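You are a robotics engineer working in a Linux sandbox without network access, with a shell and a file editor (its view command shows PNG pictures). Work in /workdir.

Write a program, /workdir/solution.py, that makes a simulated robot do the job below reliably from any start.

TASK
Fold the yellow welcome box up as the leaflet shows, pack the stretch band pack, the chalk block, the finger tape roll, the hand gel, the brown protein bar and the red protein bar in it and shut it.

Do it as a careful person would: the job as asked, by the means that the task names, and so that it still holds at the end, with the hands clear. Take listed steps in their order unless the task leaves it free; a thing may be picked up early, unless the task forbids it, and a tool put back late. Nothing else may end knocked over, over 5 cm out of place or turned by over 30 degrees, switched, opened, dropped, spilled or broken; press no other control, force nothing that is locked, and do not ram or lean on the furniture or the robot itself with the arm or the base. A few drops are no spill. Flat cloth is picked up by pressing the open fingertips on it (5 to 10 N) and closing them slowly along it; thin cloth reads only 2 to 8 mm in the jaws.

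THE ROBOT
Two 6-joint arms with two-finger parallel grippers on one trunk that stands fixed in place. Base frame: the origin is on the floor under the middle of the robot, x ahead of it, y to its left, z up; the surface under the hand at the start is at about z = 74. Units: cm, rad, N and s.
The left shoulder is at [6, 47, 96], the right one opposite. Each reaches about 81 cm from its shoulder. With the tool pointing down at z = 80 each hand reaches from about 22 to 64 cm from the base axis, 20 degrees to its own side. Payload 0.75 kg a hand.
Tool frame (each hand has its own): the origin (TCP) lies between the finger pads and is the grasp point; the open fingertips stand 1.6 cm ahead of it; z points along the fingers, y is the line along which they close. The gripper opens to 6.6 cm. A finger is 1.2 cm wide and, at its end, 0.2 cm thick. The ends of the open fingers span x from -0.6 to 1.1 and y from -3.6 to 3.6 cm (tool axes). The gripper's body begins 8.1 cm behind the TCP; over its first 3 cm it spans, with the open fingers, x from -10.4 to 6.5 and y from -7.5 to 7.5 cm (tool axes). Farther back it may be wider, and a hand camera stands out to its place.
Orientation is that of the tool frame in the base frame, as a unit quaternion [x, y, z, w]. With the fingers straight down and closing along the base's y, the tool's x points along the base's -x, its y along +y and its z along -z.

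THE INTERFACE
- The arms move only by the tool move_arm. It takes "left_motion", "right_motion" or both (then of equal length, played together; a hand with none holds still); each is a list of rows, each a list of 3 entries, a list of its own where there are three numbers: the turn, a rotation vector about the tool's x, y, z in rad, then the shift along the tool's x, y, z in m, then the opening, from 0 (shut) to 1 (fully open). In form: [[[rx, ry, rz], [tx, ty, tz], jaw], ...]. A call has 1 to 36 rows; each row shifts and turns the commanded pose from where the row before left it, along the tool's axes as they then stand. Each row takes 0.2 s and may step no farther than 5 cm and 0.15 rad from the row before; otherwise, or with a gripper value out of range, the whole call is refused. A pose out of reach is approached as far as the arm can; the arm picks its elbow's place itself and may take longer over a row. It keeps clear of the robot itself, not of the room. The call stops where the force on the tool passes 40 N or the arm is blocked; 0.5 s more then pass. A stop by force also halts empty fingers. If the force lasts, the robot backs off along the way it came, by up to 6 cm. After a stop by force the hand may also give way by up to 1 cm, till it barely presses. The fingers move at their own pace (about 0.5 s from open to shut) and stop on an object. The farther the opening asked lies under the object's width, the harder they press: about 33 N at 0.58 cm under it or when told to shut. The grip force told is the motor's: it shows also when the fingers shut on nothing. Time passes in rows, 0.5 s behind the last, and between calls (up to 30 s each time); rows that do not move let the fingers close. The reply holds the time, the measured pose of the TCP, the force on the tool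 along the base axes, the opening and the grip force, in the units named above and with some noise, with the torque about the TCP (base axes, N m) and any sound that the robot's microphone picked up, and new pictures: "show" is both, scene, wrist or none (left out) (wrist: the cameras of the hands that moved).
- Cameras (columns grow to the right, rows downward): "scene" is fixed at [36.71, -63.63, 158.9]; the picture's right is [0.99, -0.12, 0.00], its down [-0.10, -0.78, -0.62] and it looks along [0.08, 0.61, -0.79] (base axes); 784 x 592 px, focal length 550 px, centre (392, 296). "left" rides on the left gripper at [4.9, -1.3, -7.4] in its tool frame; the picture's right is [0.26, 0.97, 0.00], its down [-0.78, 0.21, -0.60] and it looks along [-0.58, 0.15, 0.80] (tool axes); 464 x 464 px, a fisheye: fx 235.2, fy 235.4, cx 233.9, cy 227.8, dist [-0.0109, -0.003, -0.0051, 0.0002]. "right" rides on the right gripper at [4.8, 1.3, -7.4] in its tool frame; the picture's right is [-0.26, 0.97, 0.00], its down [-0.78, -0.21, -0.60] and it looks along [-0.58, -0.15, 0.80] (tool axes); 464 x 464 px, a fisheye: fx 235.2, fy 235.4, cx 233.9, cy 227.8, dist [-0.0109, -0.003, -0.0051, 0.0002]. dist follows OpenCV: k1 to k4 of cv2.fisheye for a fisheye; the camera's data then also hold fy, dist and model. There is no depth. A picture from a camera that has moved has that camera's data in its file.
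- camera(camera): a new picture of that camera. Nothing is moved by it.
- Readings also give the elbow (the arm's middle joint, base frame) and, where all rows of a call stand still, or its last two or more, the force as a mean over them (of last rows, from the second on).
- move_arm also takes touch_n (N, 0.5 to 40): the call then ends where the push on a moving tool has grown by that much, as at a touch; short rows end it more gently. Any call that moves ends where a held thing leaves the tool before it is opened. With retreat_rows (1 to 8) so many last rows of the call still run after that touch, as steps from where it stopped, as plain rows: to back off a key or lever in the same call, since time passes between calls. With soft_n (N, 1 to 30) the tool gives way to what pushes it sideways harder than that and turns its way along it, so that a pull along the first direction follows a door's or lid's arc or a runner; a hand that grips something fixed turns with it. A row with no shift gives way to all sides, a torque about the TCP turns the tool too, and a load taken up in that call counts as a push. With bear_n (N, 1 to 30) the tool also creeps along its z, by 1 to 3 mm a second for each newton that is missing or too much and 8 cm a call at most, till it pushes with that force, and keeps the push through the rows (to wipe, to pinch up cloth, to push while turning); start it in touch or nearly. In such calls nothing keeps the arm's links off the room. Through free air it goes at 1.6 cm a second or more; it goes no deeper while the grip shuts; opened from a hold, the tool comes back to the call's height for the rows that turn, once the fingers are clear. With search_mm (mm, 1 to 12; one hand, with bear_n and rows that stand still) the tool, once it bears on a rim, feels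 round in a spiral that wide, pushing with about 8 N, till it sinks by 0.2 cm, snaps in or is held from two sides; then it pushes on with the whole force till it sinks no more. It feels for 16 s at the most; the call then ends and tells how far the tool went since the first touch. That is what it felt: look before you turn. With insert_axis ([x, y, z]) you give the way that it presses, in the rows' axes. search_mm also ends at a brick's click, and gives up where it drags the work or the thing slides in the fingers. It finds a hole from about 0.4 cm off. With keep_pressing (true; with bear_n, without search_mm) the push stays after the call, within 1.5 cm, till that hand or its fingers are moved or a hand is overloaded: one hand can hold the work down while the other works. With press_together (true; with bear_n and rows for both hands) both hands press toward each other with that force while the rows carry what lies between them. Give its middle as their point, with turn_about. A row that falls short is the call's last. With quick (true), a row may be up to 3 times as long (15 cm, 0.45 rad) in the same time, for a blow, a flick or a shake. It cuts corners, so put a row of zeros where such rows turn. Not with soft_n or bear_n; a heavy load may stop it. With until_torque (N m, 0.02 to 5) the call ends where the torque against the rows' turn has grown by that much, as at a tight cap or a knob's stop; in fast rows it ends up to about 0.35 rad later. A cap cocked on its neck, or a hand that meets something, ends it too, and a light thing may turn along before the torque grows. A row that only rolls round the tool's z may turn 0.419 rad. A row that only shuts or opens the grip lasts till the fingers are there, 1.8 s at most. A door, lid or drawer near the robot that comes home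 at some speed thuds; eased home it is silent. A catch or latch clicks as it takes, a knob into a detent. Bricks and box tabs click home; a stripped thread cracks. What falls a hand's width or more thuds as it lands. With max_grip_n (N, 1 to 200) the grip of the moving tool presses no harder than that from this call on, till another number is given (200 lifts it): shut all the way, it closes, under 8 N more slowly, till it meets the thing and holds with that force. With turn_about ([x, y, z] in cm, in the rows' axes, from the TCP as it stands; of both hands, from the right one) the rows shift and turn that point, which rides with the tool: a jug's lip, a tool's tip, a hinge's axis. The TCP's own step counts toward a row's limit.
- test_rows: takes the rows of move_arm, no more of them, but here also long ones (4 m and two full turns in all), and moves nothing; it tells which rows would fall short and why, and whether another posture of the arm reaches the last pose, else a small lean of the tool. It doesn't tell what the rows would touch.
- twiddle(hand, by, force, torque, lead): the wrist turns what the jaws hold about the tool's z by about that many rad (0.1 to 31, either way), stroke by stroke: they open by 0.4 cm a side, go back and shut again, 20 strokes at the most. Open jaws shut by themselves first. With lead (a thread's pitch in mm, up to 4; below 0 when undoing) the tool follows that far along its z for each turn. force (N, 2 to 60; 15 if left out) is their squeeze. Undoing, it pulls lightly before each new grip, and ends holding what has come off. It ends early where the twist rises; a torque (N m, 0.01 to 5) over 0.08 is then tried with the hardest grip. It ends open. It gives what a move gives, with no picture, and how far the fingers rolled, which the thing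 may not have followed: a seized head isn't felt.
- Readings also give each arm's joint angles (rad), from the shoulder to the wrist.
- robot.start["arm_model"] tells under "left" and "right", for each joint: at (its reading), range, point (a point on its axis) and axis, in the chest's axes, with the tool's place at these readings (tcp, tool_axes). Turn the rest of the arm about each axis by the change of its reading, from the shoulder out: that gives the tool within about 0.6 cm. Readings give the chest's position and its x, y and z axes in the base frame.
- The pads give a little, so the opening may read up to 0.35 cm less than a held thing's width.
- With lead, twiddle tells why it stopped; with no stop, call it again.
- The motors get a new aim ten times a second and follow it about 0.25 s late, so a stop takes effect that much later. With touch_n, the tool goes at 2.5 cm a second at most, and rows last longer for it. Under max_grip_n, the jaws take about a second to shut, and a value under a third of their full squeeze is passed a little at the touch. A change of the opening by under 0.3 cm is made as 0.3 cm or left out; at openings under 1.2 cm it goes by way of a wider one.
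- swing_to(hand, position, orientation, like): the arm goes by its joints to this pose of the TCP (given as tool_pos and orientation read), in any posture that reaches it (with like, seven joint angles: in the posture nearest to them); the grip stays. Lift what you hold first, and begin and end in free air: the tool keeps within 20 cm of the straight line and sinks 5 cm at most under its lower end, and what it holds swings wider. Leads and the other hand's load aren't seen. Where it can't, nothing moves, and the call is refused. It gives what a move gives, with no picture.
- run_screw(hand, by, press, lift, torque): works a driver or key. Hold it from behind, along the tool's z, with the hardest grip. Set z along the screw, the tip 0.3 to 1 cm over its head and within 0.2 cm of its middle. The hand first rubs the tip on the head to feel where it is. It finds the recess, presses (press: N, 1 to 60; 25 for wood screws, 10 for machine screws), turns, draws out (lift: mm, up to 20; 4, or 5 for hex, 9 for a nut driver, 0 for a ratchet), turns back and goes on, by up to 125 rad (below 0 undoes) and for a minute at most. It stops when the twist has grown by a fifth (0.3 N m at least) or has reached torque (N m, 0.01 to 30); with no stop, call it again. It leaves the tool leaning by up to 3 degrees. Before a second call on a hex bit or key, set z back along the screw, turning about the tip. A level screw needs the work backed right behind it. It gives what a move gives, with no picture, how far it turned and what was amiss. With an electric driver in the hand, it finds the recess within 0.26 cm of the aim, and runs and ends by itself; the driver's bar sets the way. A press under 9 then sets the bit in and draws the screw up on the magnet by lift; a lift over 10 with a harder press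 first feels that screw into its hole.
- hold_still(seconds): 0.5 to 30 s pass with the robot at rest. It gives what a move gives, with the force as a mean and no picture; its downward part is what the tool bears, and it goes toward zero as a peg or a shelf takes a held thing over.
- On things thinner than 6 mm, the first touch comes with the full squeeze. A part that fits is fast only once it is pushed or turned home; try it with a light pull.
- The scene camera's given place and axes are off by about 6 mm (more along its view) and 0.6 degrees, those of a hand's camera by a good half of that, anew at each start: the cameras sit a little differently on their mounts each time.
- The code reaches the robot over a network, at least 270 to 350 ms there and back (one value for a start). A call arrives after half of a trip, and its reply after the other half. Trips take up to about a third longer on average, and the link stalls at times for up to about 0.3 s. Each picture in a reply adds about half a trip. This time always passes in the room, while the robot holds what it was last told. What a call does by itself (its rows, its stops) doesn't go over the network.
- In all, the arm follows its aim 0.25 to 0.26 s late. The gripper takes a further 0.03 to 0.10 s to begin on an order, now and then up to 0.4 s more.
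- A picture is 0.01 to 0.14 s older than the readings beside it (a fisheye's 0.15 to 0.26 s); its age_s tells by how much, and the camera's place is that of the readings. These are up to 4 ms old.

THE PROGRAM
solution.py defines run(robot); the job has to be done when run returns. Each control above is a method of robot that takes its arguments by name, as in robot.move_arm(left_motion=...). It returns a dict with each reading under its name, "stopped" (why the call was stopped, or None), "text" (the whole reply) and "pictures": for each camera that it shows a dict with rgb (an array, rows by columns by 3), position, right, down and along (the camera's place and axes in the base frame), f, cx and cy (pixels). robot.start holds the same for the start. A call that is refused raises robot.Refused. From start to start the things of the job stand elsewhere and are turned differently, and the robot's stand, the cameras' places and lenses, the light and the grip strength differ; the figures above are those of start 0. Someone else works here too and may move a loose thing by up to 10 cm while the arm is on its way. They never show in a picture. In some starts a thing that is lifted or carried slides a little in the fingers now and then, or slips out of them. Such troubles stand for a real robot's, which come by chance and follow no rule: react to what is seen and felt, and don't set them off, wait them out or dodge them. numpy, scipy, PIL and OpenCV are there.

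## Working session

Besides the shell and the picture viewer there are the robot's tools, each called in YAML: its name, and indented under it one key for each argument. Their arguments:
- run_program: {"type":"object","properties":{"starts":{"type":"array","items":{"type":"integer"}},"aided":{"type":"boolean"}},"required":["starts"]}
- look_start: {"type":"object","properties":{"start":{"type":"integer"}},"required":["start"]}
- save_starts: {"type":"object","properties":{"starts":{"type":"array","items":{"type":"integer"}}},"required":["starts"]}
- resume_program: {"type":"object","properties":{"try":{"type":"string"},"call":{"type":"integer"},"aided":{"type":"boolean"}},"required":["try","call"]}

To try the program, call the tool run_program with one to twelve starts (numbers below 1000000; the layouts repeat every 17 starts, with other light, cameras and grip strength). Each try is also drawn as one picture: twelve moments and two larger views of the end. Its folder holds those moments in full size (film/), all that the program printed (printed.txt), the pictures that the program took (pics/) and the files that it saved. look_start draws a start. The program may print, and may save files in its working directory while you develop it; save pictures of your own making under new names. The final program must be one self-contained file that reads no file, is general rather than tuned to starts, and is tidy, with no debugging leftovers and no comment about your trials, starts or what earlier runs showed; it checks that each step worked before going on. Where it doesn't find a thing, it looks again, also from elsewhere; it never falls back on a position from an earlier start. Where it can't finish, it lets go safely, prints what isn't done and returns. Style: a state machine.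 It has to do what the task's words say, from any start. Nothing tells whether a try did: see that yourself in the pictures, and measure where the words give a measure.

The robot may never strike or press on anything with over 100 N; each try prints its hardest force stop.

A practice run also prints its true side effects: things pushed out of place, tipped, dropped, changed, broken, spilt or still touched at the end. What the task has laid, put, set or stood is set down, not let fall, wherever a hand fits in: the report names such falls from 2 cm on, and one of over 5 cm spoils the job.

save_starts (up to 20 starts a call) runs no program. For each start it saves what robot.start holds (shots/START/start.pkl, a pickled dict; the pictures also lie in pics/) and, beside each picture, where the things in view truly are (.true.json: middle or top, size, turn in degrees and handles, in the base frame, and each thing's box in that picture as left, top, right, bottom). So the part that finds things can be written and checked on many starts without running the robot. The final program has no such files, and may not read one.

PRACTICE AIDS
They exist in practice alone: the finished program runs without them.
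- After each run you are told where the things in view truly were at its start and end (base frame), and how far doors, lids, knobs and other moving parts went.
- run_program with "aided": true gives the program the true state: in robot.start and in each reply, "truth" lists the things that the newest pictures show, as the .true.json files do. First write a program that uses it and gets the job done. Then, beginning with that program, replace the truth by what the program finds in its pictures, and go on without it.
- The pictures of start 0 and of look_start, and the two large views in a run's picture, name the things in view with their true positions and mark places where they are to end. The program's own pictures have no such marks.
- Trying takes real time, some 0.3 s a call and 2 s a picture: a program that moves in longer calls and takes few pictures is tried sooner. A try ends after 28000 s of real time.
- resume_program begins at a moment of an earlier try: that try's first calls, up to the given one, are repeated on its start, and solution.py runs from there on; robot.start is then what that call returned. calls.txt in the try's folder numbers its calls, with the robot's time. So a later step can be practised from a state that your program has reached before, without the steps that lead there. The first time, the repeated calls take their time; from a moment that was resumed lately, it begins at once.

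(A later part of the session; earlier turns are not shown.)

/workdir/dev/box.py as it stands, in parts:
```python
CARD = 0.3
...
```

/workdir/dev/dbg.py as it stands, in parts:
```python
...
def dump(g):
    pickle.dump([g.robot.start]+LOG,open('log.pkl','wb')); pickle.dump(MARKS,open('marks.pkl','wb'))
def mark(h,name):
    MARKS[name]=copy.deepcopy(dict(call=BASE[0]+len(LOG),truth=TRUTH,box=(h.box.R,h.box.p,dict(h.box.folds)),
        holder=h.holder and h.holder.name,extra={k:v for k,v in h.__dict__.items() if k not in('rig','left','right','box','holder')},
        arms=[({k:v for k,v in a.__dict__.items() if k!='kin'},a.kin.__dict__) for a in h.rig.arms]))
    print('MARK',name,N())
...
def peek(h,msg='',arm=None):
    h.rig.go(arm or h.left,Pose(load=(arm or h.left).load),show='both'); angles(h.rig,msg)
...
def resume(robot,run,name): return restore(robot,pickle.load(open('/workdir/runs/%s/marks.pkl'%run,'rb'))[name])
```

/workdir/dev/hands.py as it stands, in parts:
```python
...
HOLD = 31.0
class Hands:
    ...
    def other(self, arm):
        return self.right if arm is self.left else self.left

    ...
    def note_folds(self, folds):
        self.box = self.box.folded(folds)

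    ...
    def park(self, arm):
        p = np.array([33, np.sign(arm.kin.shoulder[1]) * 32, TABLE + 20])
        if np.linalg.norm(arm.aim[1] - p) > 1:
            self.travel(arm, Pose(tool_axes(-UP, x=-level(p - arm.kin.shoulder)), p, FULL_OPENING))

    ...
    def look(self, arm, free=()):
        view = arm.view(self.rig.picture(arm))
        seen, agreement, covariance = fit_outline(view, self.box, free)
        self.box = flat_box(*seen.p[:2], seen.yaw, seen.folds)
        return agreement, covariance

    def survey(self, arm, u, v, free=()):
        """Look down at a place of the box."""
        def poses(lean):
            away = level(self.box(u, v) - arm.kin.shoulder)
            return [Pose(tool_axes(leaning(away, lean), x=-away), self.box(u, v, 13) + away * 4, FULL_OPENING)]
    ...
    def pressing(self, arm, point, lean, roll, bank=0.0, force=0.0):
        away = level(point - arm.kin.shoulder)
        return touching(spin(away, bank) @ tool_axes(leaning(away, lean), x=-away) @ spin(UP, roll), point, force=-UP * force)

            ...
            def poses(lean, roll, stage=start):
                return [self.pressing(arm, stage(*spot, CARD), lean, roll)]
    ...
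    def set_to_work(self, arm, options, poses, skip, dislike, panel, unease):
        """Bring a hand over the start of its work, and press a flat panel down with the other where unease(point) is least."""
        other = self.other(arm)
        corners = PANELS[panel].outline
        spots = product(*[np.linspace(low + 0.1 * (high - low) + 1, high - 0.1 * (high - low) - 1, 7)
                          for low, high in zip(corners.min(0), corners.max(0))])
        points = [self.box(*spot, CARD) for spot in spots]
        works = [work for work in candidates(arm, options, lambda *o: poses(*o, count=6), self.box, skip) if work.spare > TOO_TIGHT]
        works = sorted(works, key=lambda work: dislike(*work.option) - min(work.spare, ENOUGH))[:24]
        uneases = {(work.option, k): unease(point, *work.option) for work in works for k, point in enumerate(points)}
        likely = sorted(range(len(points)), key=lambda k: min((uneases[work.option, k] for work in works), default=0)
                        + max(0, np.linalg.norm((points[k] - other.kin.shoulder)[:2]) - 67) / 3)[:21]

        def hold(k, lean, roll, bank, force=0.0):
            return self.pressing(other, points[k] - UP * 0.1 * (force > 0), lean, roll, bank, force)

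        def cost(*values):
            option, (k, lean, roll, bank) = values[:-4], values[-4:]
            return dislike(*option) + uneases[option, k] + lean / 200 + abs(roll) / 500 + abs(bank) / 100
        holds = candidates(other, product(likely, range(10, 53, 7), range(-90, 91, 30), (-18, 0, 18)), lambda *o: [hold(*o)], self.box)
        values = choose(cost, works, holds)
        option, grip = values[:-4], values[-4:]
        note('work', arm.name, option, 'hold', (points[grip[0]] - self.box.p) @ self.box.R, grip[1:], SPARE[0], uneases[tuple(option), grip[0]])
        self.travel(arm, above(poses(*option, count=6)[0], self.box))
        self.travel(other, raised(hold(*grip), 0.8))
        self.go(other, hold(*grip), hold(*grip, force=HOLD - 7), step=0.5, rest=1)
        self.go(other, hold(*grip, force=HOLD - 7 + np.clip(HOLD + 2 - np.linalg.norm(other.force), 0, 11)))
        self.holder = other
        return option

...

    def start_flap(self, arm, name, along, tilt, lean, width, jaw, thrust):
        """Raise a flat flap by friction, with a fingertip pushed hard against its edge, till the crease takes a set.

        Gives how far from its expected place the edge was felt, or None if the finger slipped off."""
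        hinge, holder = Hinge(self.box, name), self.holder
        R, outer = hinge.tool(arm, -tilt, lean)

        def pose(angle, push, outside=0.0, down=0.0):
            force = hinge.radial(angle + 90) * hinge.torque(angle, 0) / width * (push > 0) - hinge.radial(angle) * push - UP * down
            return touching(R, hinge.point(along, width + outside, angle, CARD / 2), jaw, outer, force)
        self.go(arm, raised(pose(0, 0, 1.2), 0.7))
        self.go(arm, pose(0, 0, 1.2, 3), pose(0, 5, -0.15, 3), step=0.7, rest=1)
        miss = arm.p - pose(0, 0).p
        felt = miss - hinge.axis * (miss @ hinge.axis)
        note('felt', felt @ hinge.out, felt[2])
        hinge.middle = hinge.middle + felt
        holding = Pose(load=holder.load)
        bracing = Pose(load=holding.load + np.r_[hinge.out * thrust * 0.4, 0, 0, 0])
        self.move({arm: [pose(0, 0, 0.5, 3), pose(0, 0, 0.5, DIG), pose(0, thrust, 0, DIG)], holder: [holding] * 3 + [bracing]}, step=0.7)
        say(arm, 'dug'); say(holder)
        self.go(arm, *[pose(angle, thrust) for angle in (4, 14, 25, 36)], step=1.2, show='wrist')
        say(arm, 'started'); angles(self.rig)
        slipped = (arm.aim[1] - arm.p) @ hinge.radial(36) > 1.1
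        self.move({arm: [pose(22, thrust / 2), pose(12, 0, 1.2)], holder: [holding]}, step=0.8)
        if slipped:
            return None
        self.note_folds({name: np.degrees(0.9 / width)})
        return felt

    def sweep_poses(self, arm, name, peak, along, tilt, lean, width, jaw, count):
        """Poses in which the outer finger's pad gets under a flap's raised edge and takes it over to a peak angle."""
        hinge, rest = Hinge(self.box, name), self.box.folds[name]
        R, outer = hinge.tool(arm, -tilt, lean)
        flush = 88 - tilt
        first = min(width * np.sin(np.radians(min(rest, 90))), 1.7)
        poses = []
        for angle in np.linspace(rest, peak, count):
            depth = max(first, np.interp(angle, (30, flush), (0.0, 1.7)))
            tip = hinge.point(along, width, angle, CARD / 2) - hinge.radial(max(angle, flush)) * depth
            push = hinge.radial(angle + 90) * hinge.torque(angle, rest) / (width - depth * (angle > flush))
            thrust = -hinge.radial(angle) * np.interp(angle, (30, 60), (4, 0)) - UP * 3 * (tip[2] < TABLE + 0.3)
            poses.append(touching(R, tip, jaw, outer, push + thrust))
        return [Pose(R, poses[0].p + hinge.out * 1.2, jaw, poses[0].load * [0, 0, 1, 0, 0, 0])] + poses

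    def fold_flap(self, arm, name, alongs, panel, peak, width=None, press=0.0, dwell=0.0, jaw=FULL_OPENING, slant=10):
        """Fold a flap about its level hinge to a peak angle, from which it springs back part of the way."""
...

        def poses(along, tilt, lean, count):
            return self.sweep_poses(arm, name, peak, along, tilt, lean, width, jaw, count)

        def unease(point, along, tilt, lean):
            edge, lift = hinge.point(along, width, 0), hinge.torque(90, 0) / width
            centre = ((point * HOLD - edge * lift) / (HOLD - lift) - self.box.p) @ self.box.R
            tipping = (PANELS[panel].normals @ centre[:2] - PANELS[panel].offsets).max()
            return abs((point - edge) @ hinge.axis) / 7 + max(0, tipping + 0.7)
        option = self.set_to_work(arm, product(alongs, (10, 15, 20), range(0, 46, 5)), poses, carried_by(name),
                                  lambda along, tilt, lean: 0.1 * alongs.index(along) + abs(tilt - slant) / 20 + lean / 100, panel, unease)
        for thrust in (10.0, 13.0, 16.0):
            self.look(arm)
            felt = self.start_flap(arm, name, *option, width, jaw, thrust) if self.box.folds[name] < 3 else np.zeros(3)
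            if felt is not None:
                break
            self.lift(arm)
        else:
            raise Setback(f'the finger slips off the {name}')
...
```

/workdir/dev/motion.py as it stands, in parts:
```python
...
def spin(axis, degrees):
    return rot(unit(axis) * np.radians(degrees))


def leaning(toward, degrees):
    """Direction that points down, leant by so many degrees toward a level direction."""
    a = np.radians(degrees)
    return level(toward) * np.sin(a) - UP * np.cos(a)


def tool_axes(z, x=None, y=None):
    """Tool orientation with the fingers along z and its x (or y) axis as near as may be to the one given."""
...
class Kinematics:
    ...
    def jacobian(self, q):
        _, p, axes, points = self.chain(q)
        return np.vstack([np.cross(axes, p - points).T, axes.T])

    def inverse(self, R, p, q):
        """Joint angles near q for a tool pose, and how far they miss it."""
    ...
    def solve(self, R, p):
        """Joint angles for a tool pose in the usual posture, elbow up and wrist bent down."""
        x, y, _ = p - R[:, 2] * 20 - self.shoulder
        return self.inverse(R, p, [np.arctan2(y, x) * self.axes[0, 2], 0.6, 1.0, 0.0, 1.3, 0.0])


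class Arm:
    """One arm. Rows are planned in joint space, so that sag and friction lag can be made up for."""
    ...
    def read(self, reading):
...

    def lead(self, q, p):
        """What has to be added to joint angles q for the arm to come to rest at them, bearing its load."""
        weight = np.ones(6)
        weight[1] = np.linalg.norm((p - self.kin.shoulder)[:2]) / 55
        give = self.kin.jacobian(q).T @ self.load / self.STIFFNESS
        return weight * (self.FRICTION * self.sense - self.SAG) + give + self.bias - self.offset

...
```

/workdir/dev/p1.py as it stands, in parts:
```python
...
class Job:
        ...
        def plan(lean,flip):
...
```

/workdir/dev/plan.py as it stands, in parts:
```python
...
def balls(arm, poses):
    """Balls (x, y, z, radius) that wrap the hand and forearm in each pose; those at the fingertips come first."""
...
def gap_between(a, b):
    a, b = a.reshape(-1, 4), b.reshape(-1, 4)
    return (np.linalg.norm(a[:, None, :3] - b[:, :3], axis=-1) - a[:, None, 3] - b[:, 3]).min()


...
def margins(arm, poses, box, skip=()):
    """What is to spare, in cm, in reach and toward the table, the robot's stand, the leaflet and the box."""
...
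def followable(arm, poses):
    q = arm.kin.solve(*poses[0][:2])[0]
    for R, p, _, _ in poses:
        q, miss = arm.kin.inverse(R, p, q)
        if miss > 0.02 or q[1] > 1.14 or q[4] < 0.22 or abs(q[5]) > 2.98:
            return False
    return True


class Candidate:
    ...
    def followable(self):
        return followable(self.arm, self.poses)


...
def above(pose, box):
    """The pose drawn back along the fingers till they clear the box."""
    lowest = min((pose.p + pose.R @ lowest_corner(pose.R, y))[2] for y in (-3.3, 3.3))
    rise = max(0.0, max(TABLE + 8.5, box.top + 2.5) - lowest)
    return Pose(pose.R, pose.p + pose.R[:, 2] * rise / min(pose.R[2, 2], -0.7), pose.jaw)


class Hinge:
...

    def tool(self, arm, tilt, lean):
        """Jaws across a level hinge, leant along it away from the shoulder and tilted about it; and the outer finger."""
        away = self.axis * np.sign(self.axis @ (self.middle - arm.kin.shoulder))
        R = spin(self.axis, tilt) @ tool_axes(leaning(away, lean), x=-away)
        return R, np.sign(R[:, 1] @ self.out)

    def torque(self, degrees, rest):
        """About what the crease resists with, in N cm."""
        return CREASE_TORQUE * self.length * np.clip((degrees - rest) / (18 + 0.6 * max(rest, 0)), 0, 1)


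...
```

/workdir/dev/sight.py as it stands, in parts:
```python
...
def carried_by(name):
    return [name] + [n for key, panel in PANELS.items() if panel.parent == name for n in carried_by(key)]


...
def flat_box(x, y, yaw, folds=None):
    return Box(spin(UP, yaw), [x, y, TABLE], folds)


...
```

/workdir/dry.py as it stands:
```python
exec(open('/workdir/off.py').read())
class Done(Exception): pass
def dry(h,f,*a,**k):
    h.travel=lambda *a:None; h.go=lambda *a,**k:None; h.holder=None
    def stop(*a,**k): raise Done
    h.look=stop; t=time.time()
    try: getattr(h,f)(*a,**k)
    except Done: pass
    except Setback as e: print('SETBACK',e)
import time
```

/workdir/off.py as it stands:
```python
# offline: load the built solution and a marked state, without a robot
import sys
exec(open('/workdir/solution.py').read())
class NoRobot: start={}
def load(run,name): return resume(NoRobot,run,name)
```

```bash
cd /workdir && cat > t1.py <<'E'
exec(open('/workdir/dry.py').read())
h=load('042_start0','tuck'); L,R=h.rig.arms
print(L.kin.limits)
log=pickle.load(open('/workdir/runs/042_start0/log.pkl','rb'))
for i in (3,4,5,-3,-2,-1):
    e=log[i]; q=np.array(e['left_joint angles'])[Kinematics.JOINTS]
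    qc,m=L.kin.inverse(*e['cmd']['left'],q)
    print(np.round(q,3),np.round(qc,3),round(m,3),e['left_wrist_force'], np.linalg.solve(L.kin.jacobian(q).T,(qc-q)*Arm.STIFFNESS))
E
python3 t1.py
```

```text
[[-3.05  3.05]
 [-1.82  1.22]
 [ 0.03  3.11]
 [-3.05  3.05]
 [-1.83  2.2 ]
 [-3.05  3.05]]
[ 1.19  1.02  1.11 -0.9   0.37  0.76] [ 1.18  1.03  1.07 -0.89  0.37  0.75] 0.0 [-3.8, 9.0, 4.5] [ 22.9  -51.36  -4.61 769.65 415.27 230.16]
[ 1.18  1.04  1.1  -0.94  0.36  0.81] [ 1.18  1.1   1.12 -0.89  0.38  0.79] 0.0 [0.8, -4.2, 25.6] [ 22.45 -50.08 -28.54 764.87 435.3  211.82]
[ 1.18  1.04  1.1  -0.92  0.36  0.79] [ 1.18  1.12  1.14 -0.88  0.39  0.79] 0.0 [1.7, -4.9, 32.4] [ 18.47 -44.3  -38.91 525.1  161.13 266.59]
[ 1.07  1.09  0.94  0.05  0.34 -0.  ] [1.07 1.11 0.87 0.04 0.36 0.01] 0.0 [-5.2, 9.3, 3.0] [  58.34 -111.69  -15.57 1589.17  689.66  140.12]
[1.07 1.12 0.9  0.04 0.36 0.  ] [1.07 1.19 0.92 0.04 0.41 0.01] 0.0 [1.6, -4.9, 21.9] [ 33.67 -63.19 -34.49 792.55 371.47  52.44]
[ 1.07  1.12  0.9   0.05  0.36 -0.  ] [1.07 1.21 0.95 0.04 0.43 0.01] 0.0 [-2.7, 4.8, 0.9] [ 32.41 -64.04 -45.9  821.37 278.91 150.07]
```

```bash
cd /workdir && python3 - <<'E'
s=open('dev/plan.py').read()
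s=s.replace('''    for R, p, _, _ in poses:
        q, miss = arm.kin.inverse(R, p, q)
        if miss > 0.02 or q[1] > 1.14 or''','''    for R, p, _, load in poses:
        q, miss = arm.kin.inverse(R, p, q)
        if miss > 0.02 or q[1] + max(arm.give(q, load)[1], 0.02) > 1.16 or''')
open('dev/plan.py','w').write(s)
s=open('dev/motion.py').read()
s=s.replace('''    def lead(self, q, p):''','''    def give(self, q, load):
        return self.kin.jacobian(q).T @ load / self.STIFFNESS

    def lead(self, q, p):''')
s=s.replace('''        give = self.kin.jacobian(q).T @ self.load / self.STIFFNESS
        return weight * (self.FRICTION * self.sense - self.SAG) + give + self.bias''','''        return weight * (self.FRICTION * self.sense - self.SAG) + self.give(q, self.load) + self.bias''')
open('dev/motion.py','w').write(s)
s=open('dev/hands.py').read()
s=s.replace("lambda *o: [hold(*o)], self.box)","lambda *o: [hold(*o, HOLD)], self.box)")
s=s.replace("np.linalg.norm(other.force), 0, 11)","np.linalg.norm(other.force), 0, 8)")
open('dev/hands.py','w').write(s)
E
cat > dev/e9.py <<'E'
def run(robot):
    h=resume(robot,'042_start0','tuck'); g=h.rig; L,R=g.arms
    try:
        h.fold_flap(R,'far wing',[-1.5,0],'lid',160,dwell=10); h.look(R); mark(h,'far wing')
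        h.fold_flap(R,'near wing',[1.5,0],'lid',160,dwell=10); h.look(R); mark(h,'near wing')
    finally: dump(g)
E
./mk.sh motion.py box.py sight.py plan.py hands.py dbg.py e9.py; cat > t1.py <<'E'
exec(open('/workdir/dry.py').read())
h=load('042_start0','tuck'); L,R=h.rig.arms
f=dict(h.box.folds)
for x,y,yaw in ((43.2,6.1,1.5),(42.5,6,0),(43.5,6,0),(44.5,6,-3),(43.5,5,0)):
    print(x,y,yaw); t=time.time()
    h.box=flat_box(x,y,yaw,f)
    dry(h,'fold_flap',R,'far wing',[-1.5,0],'lid',160); h.note_folds({'far wing':95})
    dry(h,'fold_flap',R,'near wing',[1.5,0],'lid',160)
    dry(h,'fold_flap',L,'near wing',[1.5,0],'lid',160); print(time.time()-t)
E
python3 t1.py
```

```text
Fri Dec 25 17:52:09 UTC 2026
43.2 6.1 1.5
#246 work right [0, 10, 35] hold [ -4.78 -20.48   0.3 ] [45, 0, 0] 0.67 0.26
#246 work right [1.5, 10, 30] hold [  2.39 -16.79   0.3 ] [45, -60, 0] 0.65 0.57
#246 work left [1.5, 10, 40] hold [  4.78 -22.32   0.3 ] [10, 30, 18] 0.6 0.22
8.639403820037842
42.5 6 0
#246 work right [-1.5, 10, 30] hold [ -4.78 -20.48   0.3 ] [45, 0, 18] 1.06 0.05
#246 work right [1.5, 10, 35] hold [  0.   -18.63   0.3 ] [45, -30, 0] 0.28 0.31
#246 work left [0, 10, 45] hold [  4.78 -22.32   0.3 ] [17, 30, 18] 0.46 0.0
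6.154021978378296
43.5 6 0
#246 work right [-1.5, 10, 30] hold [ -4.78 -20.48   0.3 ] [45, 0, 0] 0.74 0.05
#246 work right [1.5, 10, 35] hold [ -4.78 -20.48   0.3 ] [52, 0, -18] -0.01 0.05
#246 work left [1.5, 10, 40] hold [  4.78 -22.32   0.3 ] [10, 30, 18] 0.6 0.22
9.094475507736206
44.5 6 -3
#246 work right [-1.5, 10, 30] hold [ -4.78 -20.48   0.3 ] [45, 0, 0] 1.06 0.05
#246 work right [0, 10, 35] hold [ -4.78 -20.48   0.3 ] [45, 0, -18] 0.39 0.26
#246 work left [1.5, 10, 40] hold [  4.78 -22.32   0.3 ] [10, 30, 18] 0.6 0.22
8.941829204559326
43.5 5 0
#246 work right [-1.5, 10, 30] hold [ -7.17 -20.48   0.3 ] [45, 0, 0] 0.79 0.58
#246 work right [1.5, 10, 35] hold [ -4.78 -18.63   0.3 ] [38, -30, 0] -0.19 0.31
#246 work left [1.5, 15, 40] hold [  4.78 -20.48   0.3 ] [10, 30, 18] 0.43 0.05
10.585792064666748
```

```bash
cd /workdir && sed -i "s/h.fold_flap(R,'near wing',\[1.5,0\],'lid',160,dwell=10); h.look(R)/h.fold_flap(L,'near wing',[1.5,0],'lid',160,dwell=10); h.look(L)/" dev/e9.py && ./mk.sh motion.py box.py sight.py plan.py hands.py dbg.py e9.py
```

```text
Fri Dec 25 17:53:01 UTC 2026
```

resume_program:
  try: "042_start0"
  call: 246
  aided: true

```text
start 0: the program crashed; ended at 740 s after 42 calls; force stops 0; side effects: wb box lid is still touched; wb box right dust is still touched; picture: runs/043_start0/film.png
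truly, at the start (base frame, cm): yellow welcome box middle [43.5, -4.7, 74.1], turned 175.0 degrees; stretch band pack middle [49.8, 33.3, 75.0], turned 0.0 degrees; yellow welcome box inside top [43.4, -4.9, 74.3], turned 175.0 degrees; chalk block middle [46.4, 23.7, 75.1], turned -64.0 degrees; finger tape roll middle [63.5, 34.5, 75.2], turned -74.0 degrees; hand gel middle [57.1, 26.1, 75.0], turned -20.0 degrees; brown protein bar middle [32.9, 22.7, 74.9], turned -3.0 degrees; red protein bar middle [36.6, 33.2, 74.9], turned -24.0 degrees; yellow welcome box right side middle [30.1, -3.5, 74.1], turned to 0.0 degrees (shut 90.0, open 0.0); yellow welcome box right front ear middle [31.2, 7.7, 74.1], turned to -0.0 degrees (shut 90.0, open 0.0); yellow welcome box right back ear middle [29.1, -14.7, 74.1], turned to 0.0 degrees (shut 90.0, open 0.0); yellow welcome box front wall middle [44.6, 6.6, 74.1], turned to -0.0 degrees (shut 90.0, open 0.0); yellow welcome box wall top middle [44.8, 9.7, 74.1], turned to -0.0 degrees (shut 90.0, open 0.0); small yellow plate middle [56.5, 40.5, 78.6], turned 0.0 degrees; medium green plate middle [56.5, 44.9, 79.6], turned 0.0 degrees; yellow welcome box inner wall middle [45.1, 12.7, 74.1], turned to -0.0 degrees (shut 90.0, open 0.0)
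truly, at the end (base frame, cm): yellow welcome box middle [43.2, 6.0, 74.2], turned -178.0 degrees; stretch band pack middle [49.8, 33.3, 75.0], turned 0.0 degrees; yellow welcome box inside top [43.2, 5.8, 74.3], turned -178.0 degrees; chalk block middle [46.4, 23.7, 75.1], turned -64.0 degrees; finger tape roll middle [63.5, 34.5, 75.2], turned -74.0 degrees; hand gel middle [57.1, 26.1, 75.0], turned -20.0 degrees; brown protein bar middle [32.9, 22.7, 74.9], turned -3.0 degrees; red protein bar middle [36.6, 33.2, 74.9], turned -24.0 degrees; yellow welcome box right lid wing middle [31.5, -17.0, 74.2], turned to 0.1 degrees (shut 90.0, open 0.0); yellow welcome box left lid wing middle [53.7, -16.4, 76.3], turned to 99.5 degrees (shut 90.0, open 0.0); yellow welcome box lid middle [43.8, -16.3, 74.1], turned to 0.1 degrees (shut 90.0, open 0.0); yellow welcome box lid flap middle [44.0, -24.0, 76.4], turned to 100.1 degrees (shut 90.0, open 0.0); yellow welcome box right back ear middle [35.7, -2.6, 76.9], turned to 88.1 degrees (shut 90.0, open 0.0); yellow welcome box back wall middle [43.5, -5.4, 74.2], turned to -0.1 degrees (shut 90.0, open 0.0); yellow welcome box left back ear middle [51.2, -2.2, 76.9], turned to 87.5 degrees (shut 90.0, open 0.0); yellow welcome box right side middle [32.6, 5.7, 76.9], turned to 89.4 degrees (shut 90.0, open 0.0)
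truly, parts that move: yellow welcome box right side turns from 90 (shut) to 0 (open) degrees: 0 at the start, 0 to 89.4 on the way, 89.4 at the end; yellow welcome box right front ear turns from 90 (shut) to 0 (open) degrees: -0 at the start, -0 to -0 on the way, -0 at the end; yellow welcome box right back ear turns from 90 (shut) to 0 (open) degrees: 0 at the start, 0 to 88.2 on the way, 88.1 at the end; yellow welcome box front wall turns from 90 (shut) to 0 (open) degrees: -0 at the start, -0 to -0 on the way, -0 at the end; yellow welcome box wall top turns from 90 (shut) to 0 (open) degrees: -0 at the start, -0 to -0 on the way, -0 at the end; yellow welcome box inner wall turns from 90 (shut) to 0 (open) degrees: -0 at the start, -0 to -0 on the way, -0 at the end; yellow welcome box right lid wing turns from 90 (shut) to 0 (open) degrees: 0.7 at the start, 0 to 0.7 on the way, 0.1 at the end; yellow welcome box lid turns from 90 (shut) to 0 (open) degrees: 0.1 at the start, -0 to 0.1 on the way, 0.1 at the end
 r sweep d [ 0.03 -0.21  0.25] F [12.  1.  1.] op 6.6 
   T  43.3 6.2 2/0 fbe=88 fs=89 fw=104 ns=89 tuck=100
#261 r sweep d [-0.21 -0.09 -0.12] F [4. 0. 6.] op 6.6 
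   T  43.3 6.2 2/0 fbe=88 fs=89 fw=162 ns=89 tuck=100
   V [43.35  5.81] 1.2 q 0.89 {} sd [0.1  0.08] [0.3]   T  43.3 6.2 2/0 fbe=88 fw=100 nbe=88 ns=89 tuck=100
MARK far wing #265
#265 work left [1.5, 10, 40] hold [  4.78 -22.32   0.3 ] [10, 30, 18] 0.6 0.22
   V [43.52  5.87] 0.1 q 0.99 {} sd [0.1  0.12] [0.3]   T  43.4 6.1 1/0 fbe=88 fw=100 nbe=88 ns=89 tuck=100
#273 felt -0.12 0.11
#274 l dug d [-0.15  0.58 -0.  ] F [-16.   7.  21.] op 6.6 
#274 r  d [ 0.1  -0.05 -0.05] F [14.  6. 28.] op 0.0 
#275 l started d [ 6.73  3.55 -0.06] F [ 0.  1. -4.] op 6.6 
   T  43.4 6.1 1/0 fbe=88 fw=100 nbe=88 ns=89 tuck=100
   V [43.55  5.87] 0.1 q 0.98 {} sd [0.1  0.12] [0.3]   T  43.4 6.1 1/0 fbe=88 fw=100 nbe=88 ns=89 tuck=100
#280 felt 0.02 0.09
#281 l dug d [-0.04  0.61  0.02] F [-20.  13.  23.] op 6.6 
#281 r  d [-0.04 -0.08 -0.05] F [ 7.  1. 26.] op 0.0 
#282 l started d [ 8.6   4.74 -0.37] F [ 2.  0. -4.] op 6.6 
   T  43.3 6.0 1/0 fbe=88 fw=100 nbe=88 ns=89 tuck=100
   V [43.43  5.83] 0.1 q 0.99 {} sd [0.11 0.12] [0.3]   T  43.3 6.0 1/0 fbe=88 fw=100 nbe=88 ns=89 tuck=100
#287 felt -0.13 0.1
#288 STOP stopped in row 7 (left hand): the arm was blocked (hand on something outside); the commanded pose is now the measured on
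Traceback (most recent call last):
  File "solution.py", line 1134, in run
    h.fold_flap(L,'near wing',[1.5,0],'lid',160,dwell=10); h.look(L); mark(h,'near wing')
    ~~~~~~~~~~~^^^^^^^^^^^^^^^^^^^^^^^^^^^^^^^^^^^^^^^^^^
  File "solution.py", line 966, in fold_flap
    felt = self.start_flap(arm, name, *option, width, jaw, thrust) if self.box.folds[name] < 3 else np.zeros(3)
           ~~~~~~~~~~~~~~~^^^^^^^^^^^^^^^^^^^^^^^^^^^^^^^^^^^^^^^^
  File "solution.py", line 923, in start_flap
    self.move({arm: [pose(0, 0, 0.5, 3), pose(0, 0, 0.5, DIG), pose(0, thrust, 0, DIG)], holder: [holding] * 3 + [bracing]}, step=0.7)
    ~~~~~~~~~^^^^^^^^^^^^^^^^^^^^^^^^^^^^^^^^^^^^^^^^^^^^^^^^^^^^^^^^^^^^^^^^^^^^^^^^^^^^^^^^^^^^^^^^^^^^^^^^^^^^^^^^^^^^^^^^^^^^^^^^^
  File "solution.py", line 770, in move
    raise Setback('an arm was stopped')
<run_path>.Setback: an arm was stopped
```

```bash
cd /workdir && cat > t1.py <<'E'
exec(open('/workdir/dry.py').read())
h=load('042_start0','tuck'); L,R=h.rig.arms
f=dict(h.box.folds)
for lean in (10,20,30,35,40,45):
    w=h.sweep_poses(R,'near wing',160,1.5,10,lean,4.67,6.6,6); print(lean,margins(R,w,h.box,['near wing']),followable(R,w))
f['tuck']=0
for x,y,yaw in ((43.5,6,0),(44.5,6,0),(45.5,6,0),(44.5,6,-4),(46,5.5,-4),(44.5,7,0),(44.5,5,0),(43,6,4)):
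    print(x,y,yaw); t=time.time()
    h.box=flat_box(x,y,yaw,f)
    dry(h,'fold_flap',R,'near wing',[1.5,0,-2],'lid',160)
E
python3 t1.py
```

```text
10 [12.14  3.25  1.3  23.4   3.34] True
20 [13.76  3.17  1.4  23.34  2.5 ] False
30 [15.07  2.93  1.55 23.2   1.06] True
35 [15.57  2.76  1.64 23.11  0.28] True
40 [15.96  2.54  1.75 22.94 -0.44] True
45 [16.24  2.2   1.87 22.66 -1.03] False
43.5 6 0
#246 work right [1.5, 10, 35] hold [ -4.78 -20.48   0.3 ] [52, 0, -18] -0.01 0.05
44.5 6 0
#246 work right [1.5, 10, 35] hold [ -4.78 -18.63   0.3 ] [38, -30, 0] -0.25 0.31
45.5 6 0
#246 work right [1.5, 10, 40] hold [ -7.17 -16.79   0.3 ] [31, -30, 0] -0.13 0.57
44.5 6 -4
#246 work right [0, 10, 35] hold [ -4.78 -20.48   0.3 ] [45, 0, -18] 0.41 0.26
46 5.5 -4
#246 work right [1.5, 10, 35] hold [ -4.78 -16.79   0.3 ] [31, -30, 0] 0.02 0.57
44.5 7 0
#246 work right [1.5, 10, 30] hold [  2.39 -16.79   0.3 ] [45, -60, 0] 0.93 0.57
44.5 5 0
#246 work right [0, 10, 35] hold [ -7.17 -20.48   0.3 ] [45, 90, 0] 0.06 0.26
43 6 4
#246 work right [1.5, 10, 30] hold [ -2.39 -18.63   0.3 ] [45, -30, 0] 0.1 0.31
```

```bash
cd /workdir && python3 - <<'E'
s=open('dev/plan.py').read()
old=s[s.index("    def tool(self, arm, tilt, lean):"):s.index("    def torque(")]
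new='''    def tool(self, arm, tilt, lean, flip=1):
        """Jaws across a level hinge, leant along it away from the shoulder and tilted about it; and the outer finger."""
        away = self.axis * np.sign(self.axis @ (self.middle - arm.kin.shoulder))
        R = spin(self.axis, tilt) @ tool_axes(leaning(away, lean), x=-away * flip)
        return R, np.sign(R[:, 1] @ self.out)

'''
open('dev/plan.py','w').write(s.replace(old,new))
s=open('dev/hands.py').read()
s=s.replace("def start_flap(self, arm, name, along, tilt, lean, width, jaw, thrust):","def start_flap(self, arm, name, along, tilt, lean, flip, width, jaw, thrust):")
s=s.replace("def sweep_poses(self, arm, name, peak, along, tilt, lean, width, jaw, count):","def sweep_poses(self, arm, name, peak, along, tilt, lean, flip, width, jaw, count):")
s=s.replace("hinge.tool(arm, -tilt, lean)","hinge.tool(arm, -tilt, lean, flip)")
s=s.replace('''        def poses(along, tilt, lean, count):
            return self.sweep_poses(arm, name, peak, along, tilt, lean, width, jaw, count)''','''        def poses(*option, count):
            return self.sweep_poses(arm, name, peak, *option, width, jaw, count)''')
s=s.replace("def unease(point, along, tilt, lean):","def unease(point, along, *_):")
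s=s.replace('''product(alongs, (10, 15, 20), range(0, 46, 5)), poses, carried_by(name),
                                  lambda along, tilt, lean: 0.1 * alongs.index(along) + abs(tilt - slant) / 20 + lean / 100, panel, unease)''',
'''product(alongs, (slant, 15), range(0, 46, 5), (1, -1)), poses, carried_by(name),
                                  lambda along, tilt, lean, flip: alongs.index(along) / 10 + abs(tilt - slant) / 20 + lean / 100 - flip / 10,
                                  panel, unease)''')
open('dev/hands.py','w').write(s)
E
./mk.sh motion.py box.py sight.py plan.py hands.py dbg.py e9.py
cat > t1.py <<'E'
exec(open('/workdir/dry.py').read())
h=load('042_start0','tuck'); L,R=h.rig.arms
f=dict(h.box.folds)
for lean in (0,5,10,15,20,25,30):
    w=h.sweep_poses(R,'near wing',160,1.5,10,lean,-1,4.67,6.6,6); print(lean,margins(R,w,h.box,['near wing']),followable(R,w),R.kin.solve(*w[0][:2]))
for x,y,yaw in ((43.5,6,0),(44.5,6,0),(45.5,6,0),(44.5,6,-4),(44.5,5,0),(43,6,4)):
    print(x,y,yaw); t=time.time()
    h.box=flat_box(x,y,yaw,f)
    dry(h,'fold_flap',R,'near wing',[1.5,0,-2],'lid',160)
E
python3 t1.py
```

```text
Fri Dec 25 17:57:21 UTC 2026
0 [10.98  3.17  1.28 23.35  5.04] True (array([ 0.98,  0.5 ,  1.98, -0.26,  0.57,  2.74]), 1.3817682237255389e-06)
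5 [11.68  3.15  1.3  23.34  4.3 ] True (array([ 0.96,  0.48,  2.03, -0.19,  0.46,  2.66]), 0.00032883309479649135)
10 [12.52  3.11  1.34 23.31  3.59] True (array([ 0.92,  0.46,  2.09, -0.07,  0.35,  2.52]), 1.4922831779386542e-05)
15 [13.34  3.02  1.4  23.26  3.28] True (array([0.89, 0.44, 2.15, 0.17, 0.25, 2.25]), 0.0007290968785134354)
20 [14.08  2.89  1.47 23.19  3.29] False (array([0.85, 0.43, 2.19, 0.69, 0.18, 1.71]), 0.0010157512391674132)
25 [14.74  2.72  1.55 23.09  3.08] False (array([0.81, 0.44, 2.24, 1.39, 0.19, 0.97]), 1.911554413001397e-05)
30 [15.3   2.52  1.64 22.99  2.7 ] True (array([0.77, 0.45, 2.28, 1.81, 0.28, 0.51]), 3.071803669188358e-06)
43.5 6 0
#246 work right [1.5, 10, 30, -1] hold [ -4.78 -20.48   0.3 ] [52, 0, -18] -0.01 0.05
44.5 6 0
#246 work right [1.5, 10, 15, -1] hold [  0.   -16.79   0.3 ] [45, 30, -18] -0.16 0.57
45.5 6 0
#246 work right [1.5, 10, 15, -1] hold [  0.   -16.79   0.3 ] [52, 30, -18] -0.49 0.57
44.5 6 -4
#246 work right [1.5, 10, 10, -1] hold [  2.39 -16.79   0.3 ] [52, 30, -18] 0.28 0.57
44.5 5 0
SETBACK a place is out of reach
43 6 4
#246 work right [0, 10, 25, 1] hold [ -2.39 -18.63   0.3 ] [45, -30, 0] 0.1 0.52
```

```bash
cd /workdir && cat > t1.py <<'E'
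exec(open('/workdir/dry.py').read())
h=load('042_start0','tuck'); L,R=h.rig.arms
f=dict(h.box.folds)
for x,y,yaw in ((42.5,6,0),(43.5,6,0),(44.5,6,0),(44.5,6,-4),(43.5,5,0),(43,6,4)):
    print(x,y,yaw); t=time.time()
    h.box=flat_box(x,y,yaw,f)
    dry(h,'fold_flap',R,'near wing',[1.5,0,-2],'lid',95)
    h.note_folds({'near wing':53})
    dry(h,'fold_flap',R,'near wing',[1.5,0,-2],'base',160)
E
python3 t1.py
```

```text
42.5 6 0
#246 work right [1.5, 10, 35, 1] hold [  0.   -18.63   0.3 ] [45, -30, 0] 0.28 0.31
#246 work right [1.5, 10, 0, 1] hold [ 5.01 -5.92  0.3 ] [24, 30, 0] 1.62 2.13
43.5 6 0
#246 work right [1.5, 10, 35, 1] hold [ -4.78 -20.48   0.3 ] [52, 0, -18] -0.01 0.05
#246 work right [1.5, 10, 0, 1] hold [ 5.01 -5.92  0.3 ] [24, 30, 0] 1.62 2.13
44.5 6 0
#246 work right [1.5, 10, 35, 1] hold [ -4.78 -18.63   0.3 ] [38, -30, 0] -0.25 0.31
#246 work right [1.5, 10, 0, 1] hold [ 5.01 -5.92  0.3 ] [24, 30, 0] 1.61 2.13
44.5 6 -4
#246 work right [1.5, 10, 0, 1] hold [  2.39 -16.79   0.3 ] [52, 30, -18] 0.28 0.57
#246 work right [1.5, 10, 0, 1] hold [ 5.01 -5.92  0.3 ] [24, 30, 0] 1.54 2.13
43.5 5 0
#246 work right [1.5, 10, 35, 1] hold [ -4.78 -18.63   0.3 ] [38, -30, 0] -0.19 0.31
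#246 work right [1.5, 10, 0, 1] hold [ 5.01 -5.92  0.3 ] [24, 30, 0] 1.62 2.13
43 6 4
#246 work right [1.5, 10, 25, 1] hold [ -2.39 -18.63   0.3 ] [45, -30, 0] 0.1 0.31
#246 work right [1.5, 10, 0, 1] hold [ 5.01 -5.92  0.3 ] [31, 0, 0] 1.53 2.13
```

```bash
cd /workdir && cat > t1.py <<'E'
exec(open('/workdir/dry.py').read())
h=load('042_start0','tuck'); L,R=h.rig.arms
h.box=flat_box(43.5,6,0,h.box.folds)
W={}
for lean,flip in ((0,1),(0,-1),(10,-1),(30,1),(30,-1)):
    w=h.sweep_poses(R,'near wing',95,1.5,10,lean,flip,4.67,6.6,6); W[lean,flip]=balls(R,w+[above(p,h.box) for p in w])
for u,v in product((-5,-2,1,4),(-16,-18,-20)):
    res=[]
    for lean,roll,bank in product(range(24,56,5),range(-90,91,30),(-25,-12,0,12,25)):
        p=h.pressing(L,h.box(u,v,CARD),lean,roll,bank,31)
        m=margins(L,[p],h.box)
        if m.min()>-0.5 and followable(L,[p]):
            b=balls(L,[p,above(p,h.box)]); gs={k:gap_between(b,B)-1.5 for k,B in W.items()}; k=max(gs,key=gs.get)
            res.append((round(min(m.min(),gs[k]),2),(lean,roll,bank),k,np.round(m[[0,4]],1).tolist(),round(gs[k],1)))
    print(u,v,len(res),max(res) if res else '')
E
python3 t1.py
```

```text
-5 -16 24 (np.float64(-0.06), (29, -60, 0), (30, 1), [2.5, -0.1], np.float64(0.3))
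-5 -18 17 (np.float64(-0.29), (34, -30, -12), (30, 1), [2.1, -0.3], np.float64(0.5))
-5 -20 18 (np.float64(-0.43), (44, 0, -12), (30, 1), [2.8, -0.0], np.float64(-0.4))
-2 -16 13 (np.float64(0.47), (29, -60, 0), (30, -1), [1.4, 0.7], np.float64(0.5))
-2 -18 11 (np.float64(-0.01), (44, -30, 0), (30, 1), [3.1, -0.0], np.float64(0.6))
-2 -20 0 
1 -16 15 (np.float64(1.01), (39, 30, -12), (30, -1), [2.2, 1.0], np.float64(2.7))
1 -18 0 
1 -20 0 
4 -16 0 
4 -18 0 
4 -20 0 
```

```bash
cd /workdir && cat > dev/e9.py <<'E'
def run(robot):
    h=resume(robot,'043_start0','far wing'); g=h.rig; L,R=g.arms
    try:
        h.fold_flap(R,'near wing',[1.5,0],'lid',155,dwell=10); h.look(R); mark(h,'near wing')
        h.park(L); h.survey(R,0,-25); peek(h,'',R)
    finally: dump(g)
E
./mk.sh motion.py box.py sight.py plan.py hands.py dbg.py e9.py
```

```text
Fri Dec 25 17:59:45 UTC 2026
```

resume_program:
  try: "043_start0"
  call: 265
  aided: true

```text
start 0: the program crashed; ended at 756 s after 27 calls; force stops 0; side effects: wb box right side is still touched; wb box right back ear is still touched; picture: runs/044_start0/film.png
truly, at the start (base frame, cm): yellow welcome box middle [43.5, -4.7, 74.1], turned 175.0 degrees; stretch band pack middle [49.8, 33.3, 75.0], turned 0.0 degrees; yellow welcome box inside top [43.4, -4.9, 74.3], turned 175.0 degrees; chalk block middle [46.4, 23.7, 75.1], turned -64.0 degrees; finger tape roll middle [63.5, 34.5, 75.2], turned -74.0 degrees; hand gel middle [57.1, 26.1, 75.0], turned -20.0 degrees; brown protein bar middle [32.9, 22.7, 74.9], turned -3.0 degrees; red protein bar middle [36.6, 33.2, 74.9], turned -24.0 degrees; yellow welcome box right side middle [30.1, -3.5, 74.1], turned to 0.0 degrees (shut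 90.0, open 0.0); yellow welcome box right front ear middle [31.2, 7.7, 74.1], turned to -0.0 degrees (shut 90.0, open 0.0); yellow welcome box right back ear middle [29.1, -14.7, 74.1], turned to 0.0 degrees (shut 90.0, open 0.0); yellow welcome box front wall middle [44.6, 6.6, 74.1], turned to -0.0 degrees (shut 90.0, open 0.0); yellow welcome box wall top middle [44.8, 9.7, 74.1], turned to -0.0 degrees (shut 90.0, open 0.0); small yellow plate middle [56.5, 40.5, 78.6], turned 0.0 degrees; medium green plate middle [56.5, 44.9, 79.6], turned 0.0 degrees; yellow welcome box inner wall middle [45.1, 12.7, 74.1], turned to -0.0 degrees (shut 90.0, open 0.0)
truly, at the end (base frame, cm): yellow welcome box middle [42.2, 6.0, 74.7], turned -165.0 degrees; stretch band pack middle [49.8, 33.3, 75.0], turned 0.0 degrees; chalk block middle [46.4, 23.7, 75.1], turned -64.0 degrees; finger tape roll middle [63.5, 34.5, 75.2], turned -74.0 degrees; hand gel middle [57.1, 26.1, 75.0], turned -20.0 degrees; brown protein bar middle [32.9, 22.7, 74.9], turned -3.0 degrees; red protein bar middle [36.6, 33.2, 74.9], turned -24.0 degrees; yellow welcome box right lid wing middle [36.1, -19.1, 74.2], turned to 0.2 degrees (shut 90.0, open 0.0); yellow welcome box right back ear middle [37.1, -4.8, 76.8], turned to 76.1 degrees (shut 90.0, open 0.0); yellow welcome box lid middle [48.0, -15.5, 74.2], turned to -0.1 degrees (shut 90.0, open 0.0); yellow welcome box back wall middle [45.1, -5.0, 74.1], turned to 3.6 degrees (shut 90.0, open 0.0); yellow welcome box lid flap middle [50.0, -23.0, 76.4], turned to 100.0 degrees (shut 90.0, open 0.0); yellow welcome box right side middle [32.0, 3.1, 77.4], turned to 91.3 degrees (shut 90.0, open 0.0); yellow welcome box left lid wing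 middle [57.6, -13.3, 76.3], turned to 99.4 degrees (shut 90.0, open 0.0); yellow welcome box left back ear middle [51.9, -0.3, 76.9], turned to 87.5 degrees (shut 90.0, open 0.0); yellow welcome box left side middle [52.5, 8.7, 77.4], turned to 89.4 degrees (shut 90.0, open 0.0)
truly, parts that move: yellow welcome box right side turns from 90 (shut) to 0 (open) degrees: 0 at the start, 0 to 91.5 on the way, 91.3 at the end; yellow welcome box right front ear turns from 90 (shut) to 0 (open) degrees: -0 at the start, -0 to -0 on the way, -0 at the end; yellow welcome box right back ear turns from 90 (shut) to 0 (open) degrees: 0 at the start, 0 to 88.2 on the way, 76.1 at the end; yellow welcome box front wall turns from 90 (shut) to 0 (open) degrees: -0 at the start, -0 to -0 on the way, -0 at the end; yellow welcome box wall top turns from 90 (shut) to 0 (open) degrees: -0 at the start, -0 to 91.6 on the way, 91.6 at the end; yellow welcome box inner wall turns from 90 (shut) to 0 (open) degrees: -0 at the start, -0 to -0 on the way, -0 at the end; yellow welcome box right lid wing turns from 90 (shut) to 0 (open) degrees: 0.7 at the start, -0.2 to 0.7 on the way, 0.2 at the end; yellow welcome box lid turns from 90 (shut) to 0 (open) degrees: 0.1 at the start, -1.4 to 0.1 on the way, -0.1 at the end
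#265 work right [1.5, 10, 30, -1] hold [ -4.78 -20.48   0.3 ] [52, 0, -18] -0.09 0.05
#265 conflict right
   V [44.55  4.  ] 1.5 q 0.77 {} sd [0.2  0.09] [0.5]   T  44.5 4.0 2/0 back=2 fbe=88 fw=100 lid=-1 nbe=86 ns=92 tuck=100
#274 felt -0.84 0.15
#275 r dug d [ 1.31 -1.2  -0.37] F [-7. -3.  5.] op 6.6 
#275 l  d [-0.71 -0.2   0.63] F [ 3.  1. 35.] op 0.0 
#276 r started d [ 2.84 -1.1   0.59] F [-2.  1. -4.] op 6.6 
   T  42.5 5.9 14/2 back=2 fbe=88 fw=99 lid=-1 nbe=75 ns=91 tuck=100
   V [44.27  5.69] 9.0 q 0.71 {} sd [0.33 0.09] [0.8]   T  42.5 5.9 14/2 back=3 fbe=88 fw=99 nbe=75 ns=91 tuck=100
#281 felt -1.51 0.33
#282 r dug d [ 2.72 -1.76 -0.09] F [-5. -3.  3.] op 6.6 
#282 l  d [-0.69 -0.22  0.57] F [ 5.  3. 34.] op 0.0 
#283 r started d [ 3.32 -1.32  0.73] F [-1. -0. -4.] op 6.6 
   T  42.3 6.0 15/3 back=3 fbe=88 fw=99 nbe=75 ns=91 tuck=100
   V [42.65  6.07] 13.6 q 0.89 {} sd [0.26 0.05] [0.6]   T  42.3 6.0 15/3 back=3 fbe=88 fw=99 nbe=76 ns=91 tuck=100
#288 felt -1.44 0.33
#289 r dug d [ 3.58 -1.73  0.08] F [-6. -3.  2.] op 6.6 
#289 l  d [-0.84 -0.19  0.53] F [ 7.  1. 31.] op 0.0 
#290 r started d [ 3.78 -1.4   0.7 ] F [-1.  0. -4.] op 6.6 
   T  42.2 6.0 15/3 back=3 fbe=88 fw=99 nbe=76 ns=91 tuck=100
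Traceback (most recent call last):
  File "solution.py", line 1134, in run
    h.fold_flap(R,'near wing',[1.5,0],'lid',155,dwell=10); h.look(R); mark(h,'near wing')
    ~~~~~~~~~~~^^^^^^^^^^^^^^^^^^^^^^^^^^^^^^^^^^^^^^^^^^
  File "solution.py", line 972, in fold_flap
    raise Setback(f'the finger slips off the {name}')
<run_path>.Setback: the finger slips off the near wing
```

```bash
cd /workdir && ls runs/044_start0/pics runs/044_start0/film; cat ov.py; python3 - <<'E'
import cv2
im=cv2.imread('/workdir/runs/044_start0/film.png'); print(im.shape)
E
```

```text
runs/044_start0/film:
00_638s.png
01_638s.png
02_672s.png
03_672s.png
04_672s.png
05_709s.png
06_709s.png
07_748s.png
08_748s.png
09_748s.png
10_756s.png
11_756s.png

runs/044_start0/pics:
330_right.json
330_right.png
338_right.json
338_right.png
342_right.json
342_right.png
345_right.json
345_right.png
349_right.json
349_right.png
352_right.json
352_right.png
357_right.json
357_right.png
exec(open('/workdir/off.py').read())
def overlay(h,e,cam,s,which,show_balls=False,crop=None):
    for a in h.rig.arms: a.offset,a.camera_shift,a.camera_turn=e['cal'][a.name]; a.read(e)
    v=getattr(h,cam).view(e['pictures'][cam]); im=cv2.resize(v.rgb,None,fx=s,fy=s,interpolation=cv2.INTER_CUBIC); im=(255*(im/255.)**0.5).astype(np.uint8)
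    a=getattr(h,which)
    def line(P,col): cv2.polylines(im,[((v.project(P)+.5)*s).astype(np.int32)],False,col,1,cv2.LINE_AA)
    if show_balls:
        for b in balls(a,[Pose(a.R,a.p,a.opening)])[0]:
            d=unit(b[:3]-v.eye); x=unit(np.cross(d,UP)); y=np.cross(d,x); t=np.linspace(0,6.3,30)[:,None]
            line(b[:3]+b[3]*(x*np.cos(t)+y*np.sin(t)),(255,0,0))
    else:
        for lo,hi,col in BOXES:
            C=np.array(list(product(*zip(lo,hi))),float)
            for i in range(8):
                for k in (1,2,4):
                    if not i&k: line(np.linspace(C[i],C[i|k],8)@a.R.T+a.p,col)
    return im
BOXES=[((-2,-7.5,-11.1),(2,7.5,-8.1),(255,0,0)),((-10.4,-2.2,-12),(-6,2.2,-8.1),(0,255,255))]
(1000, 1280, 3)
```

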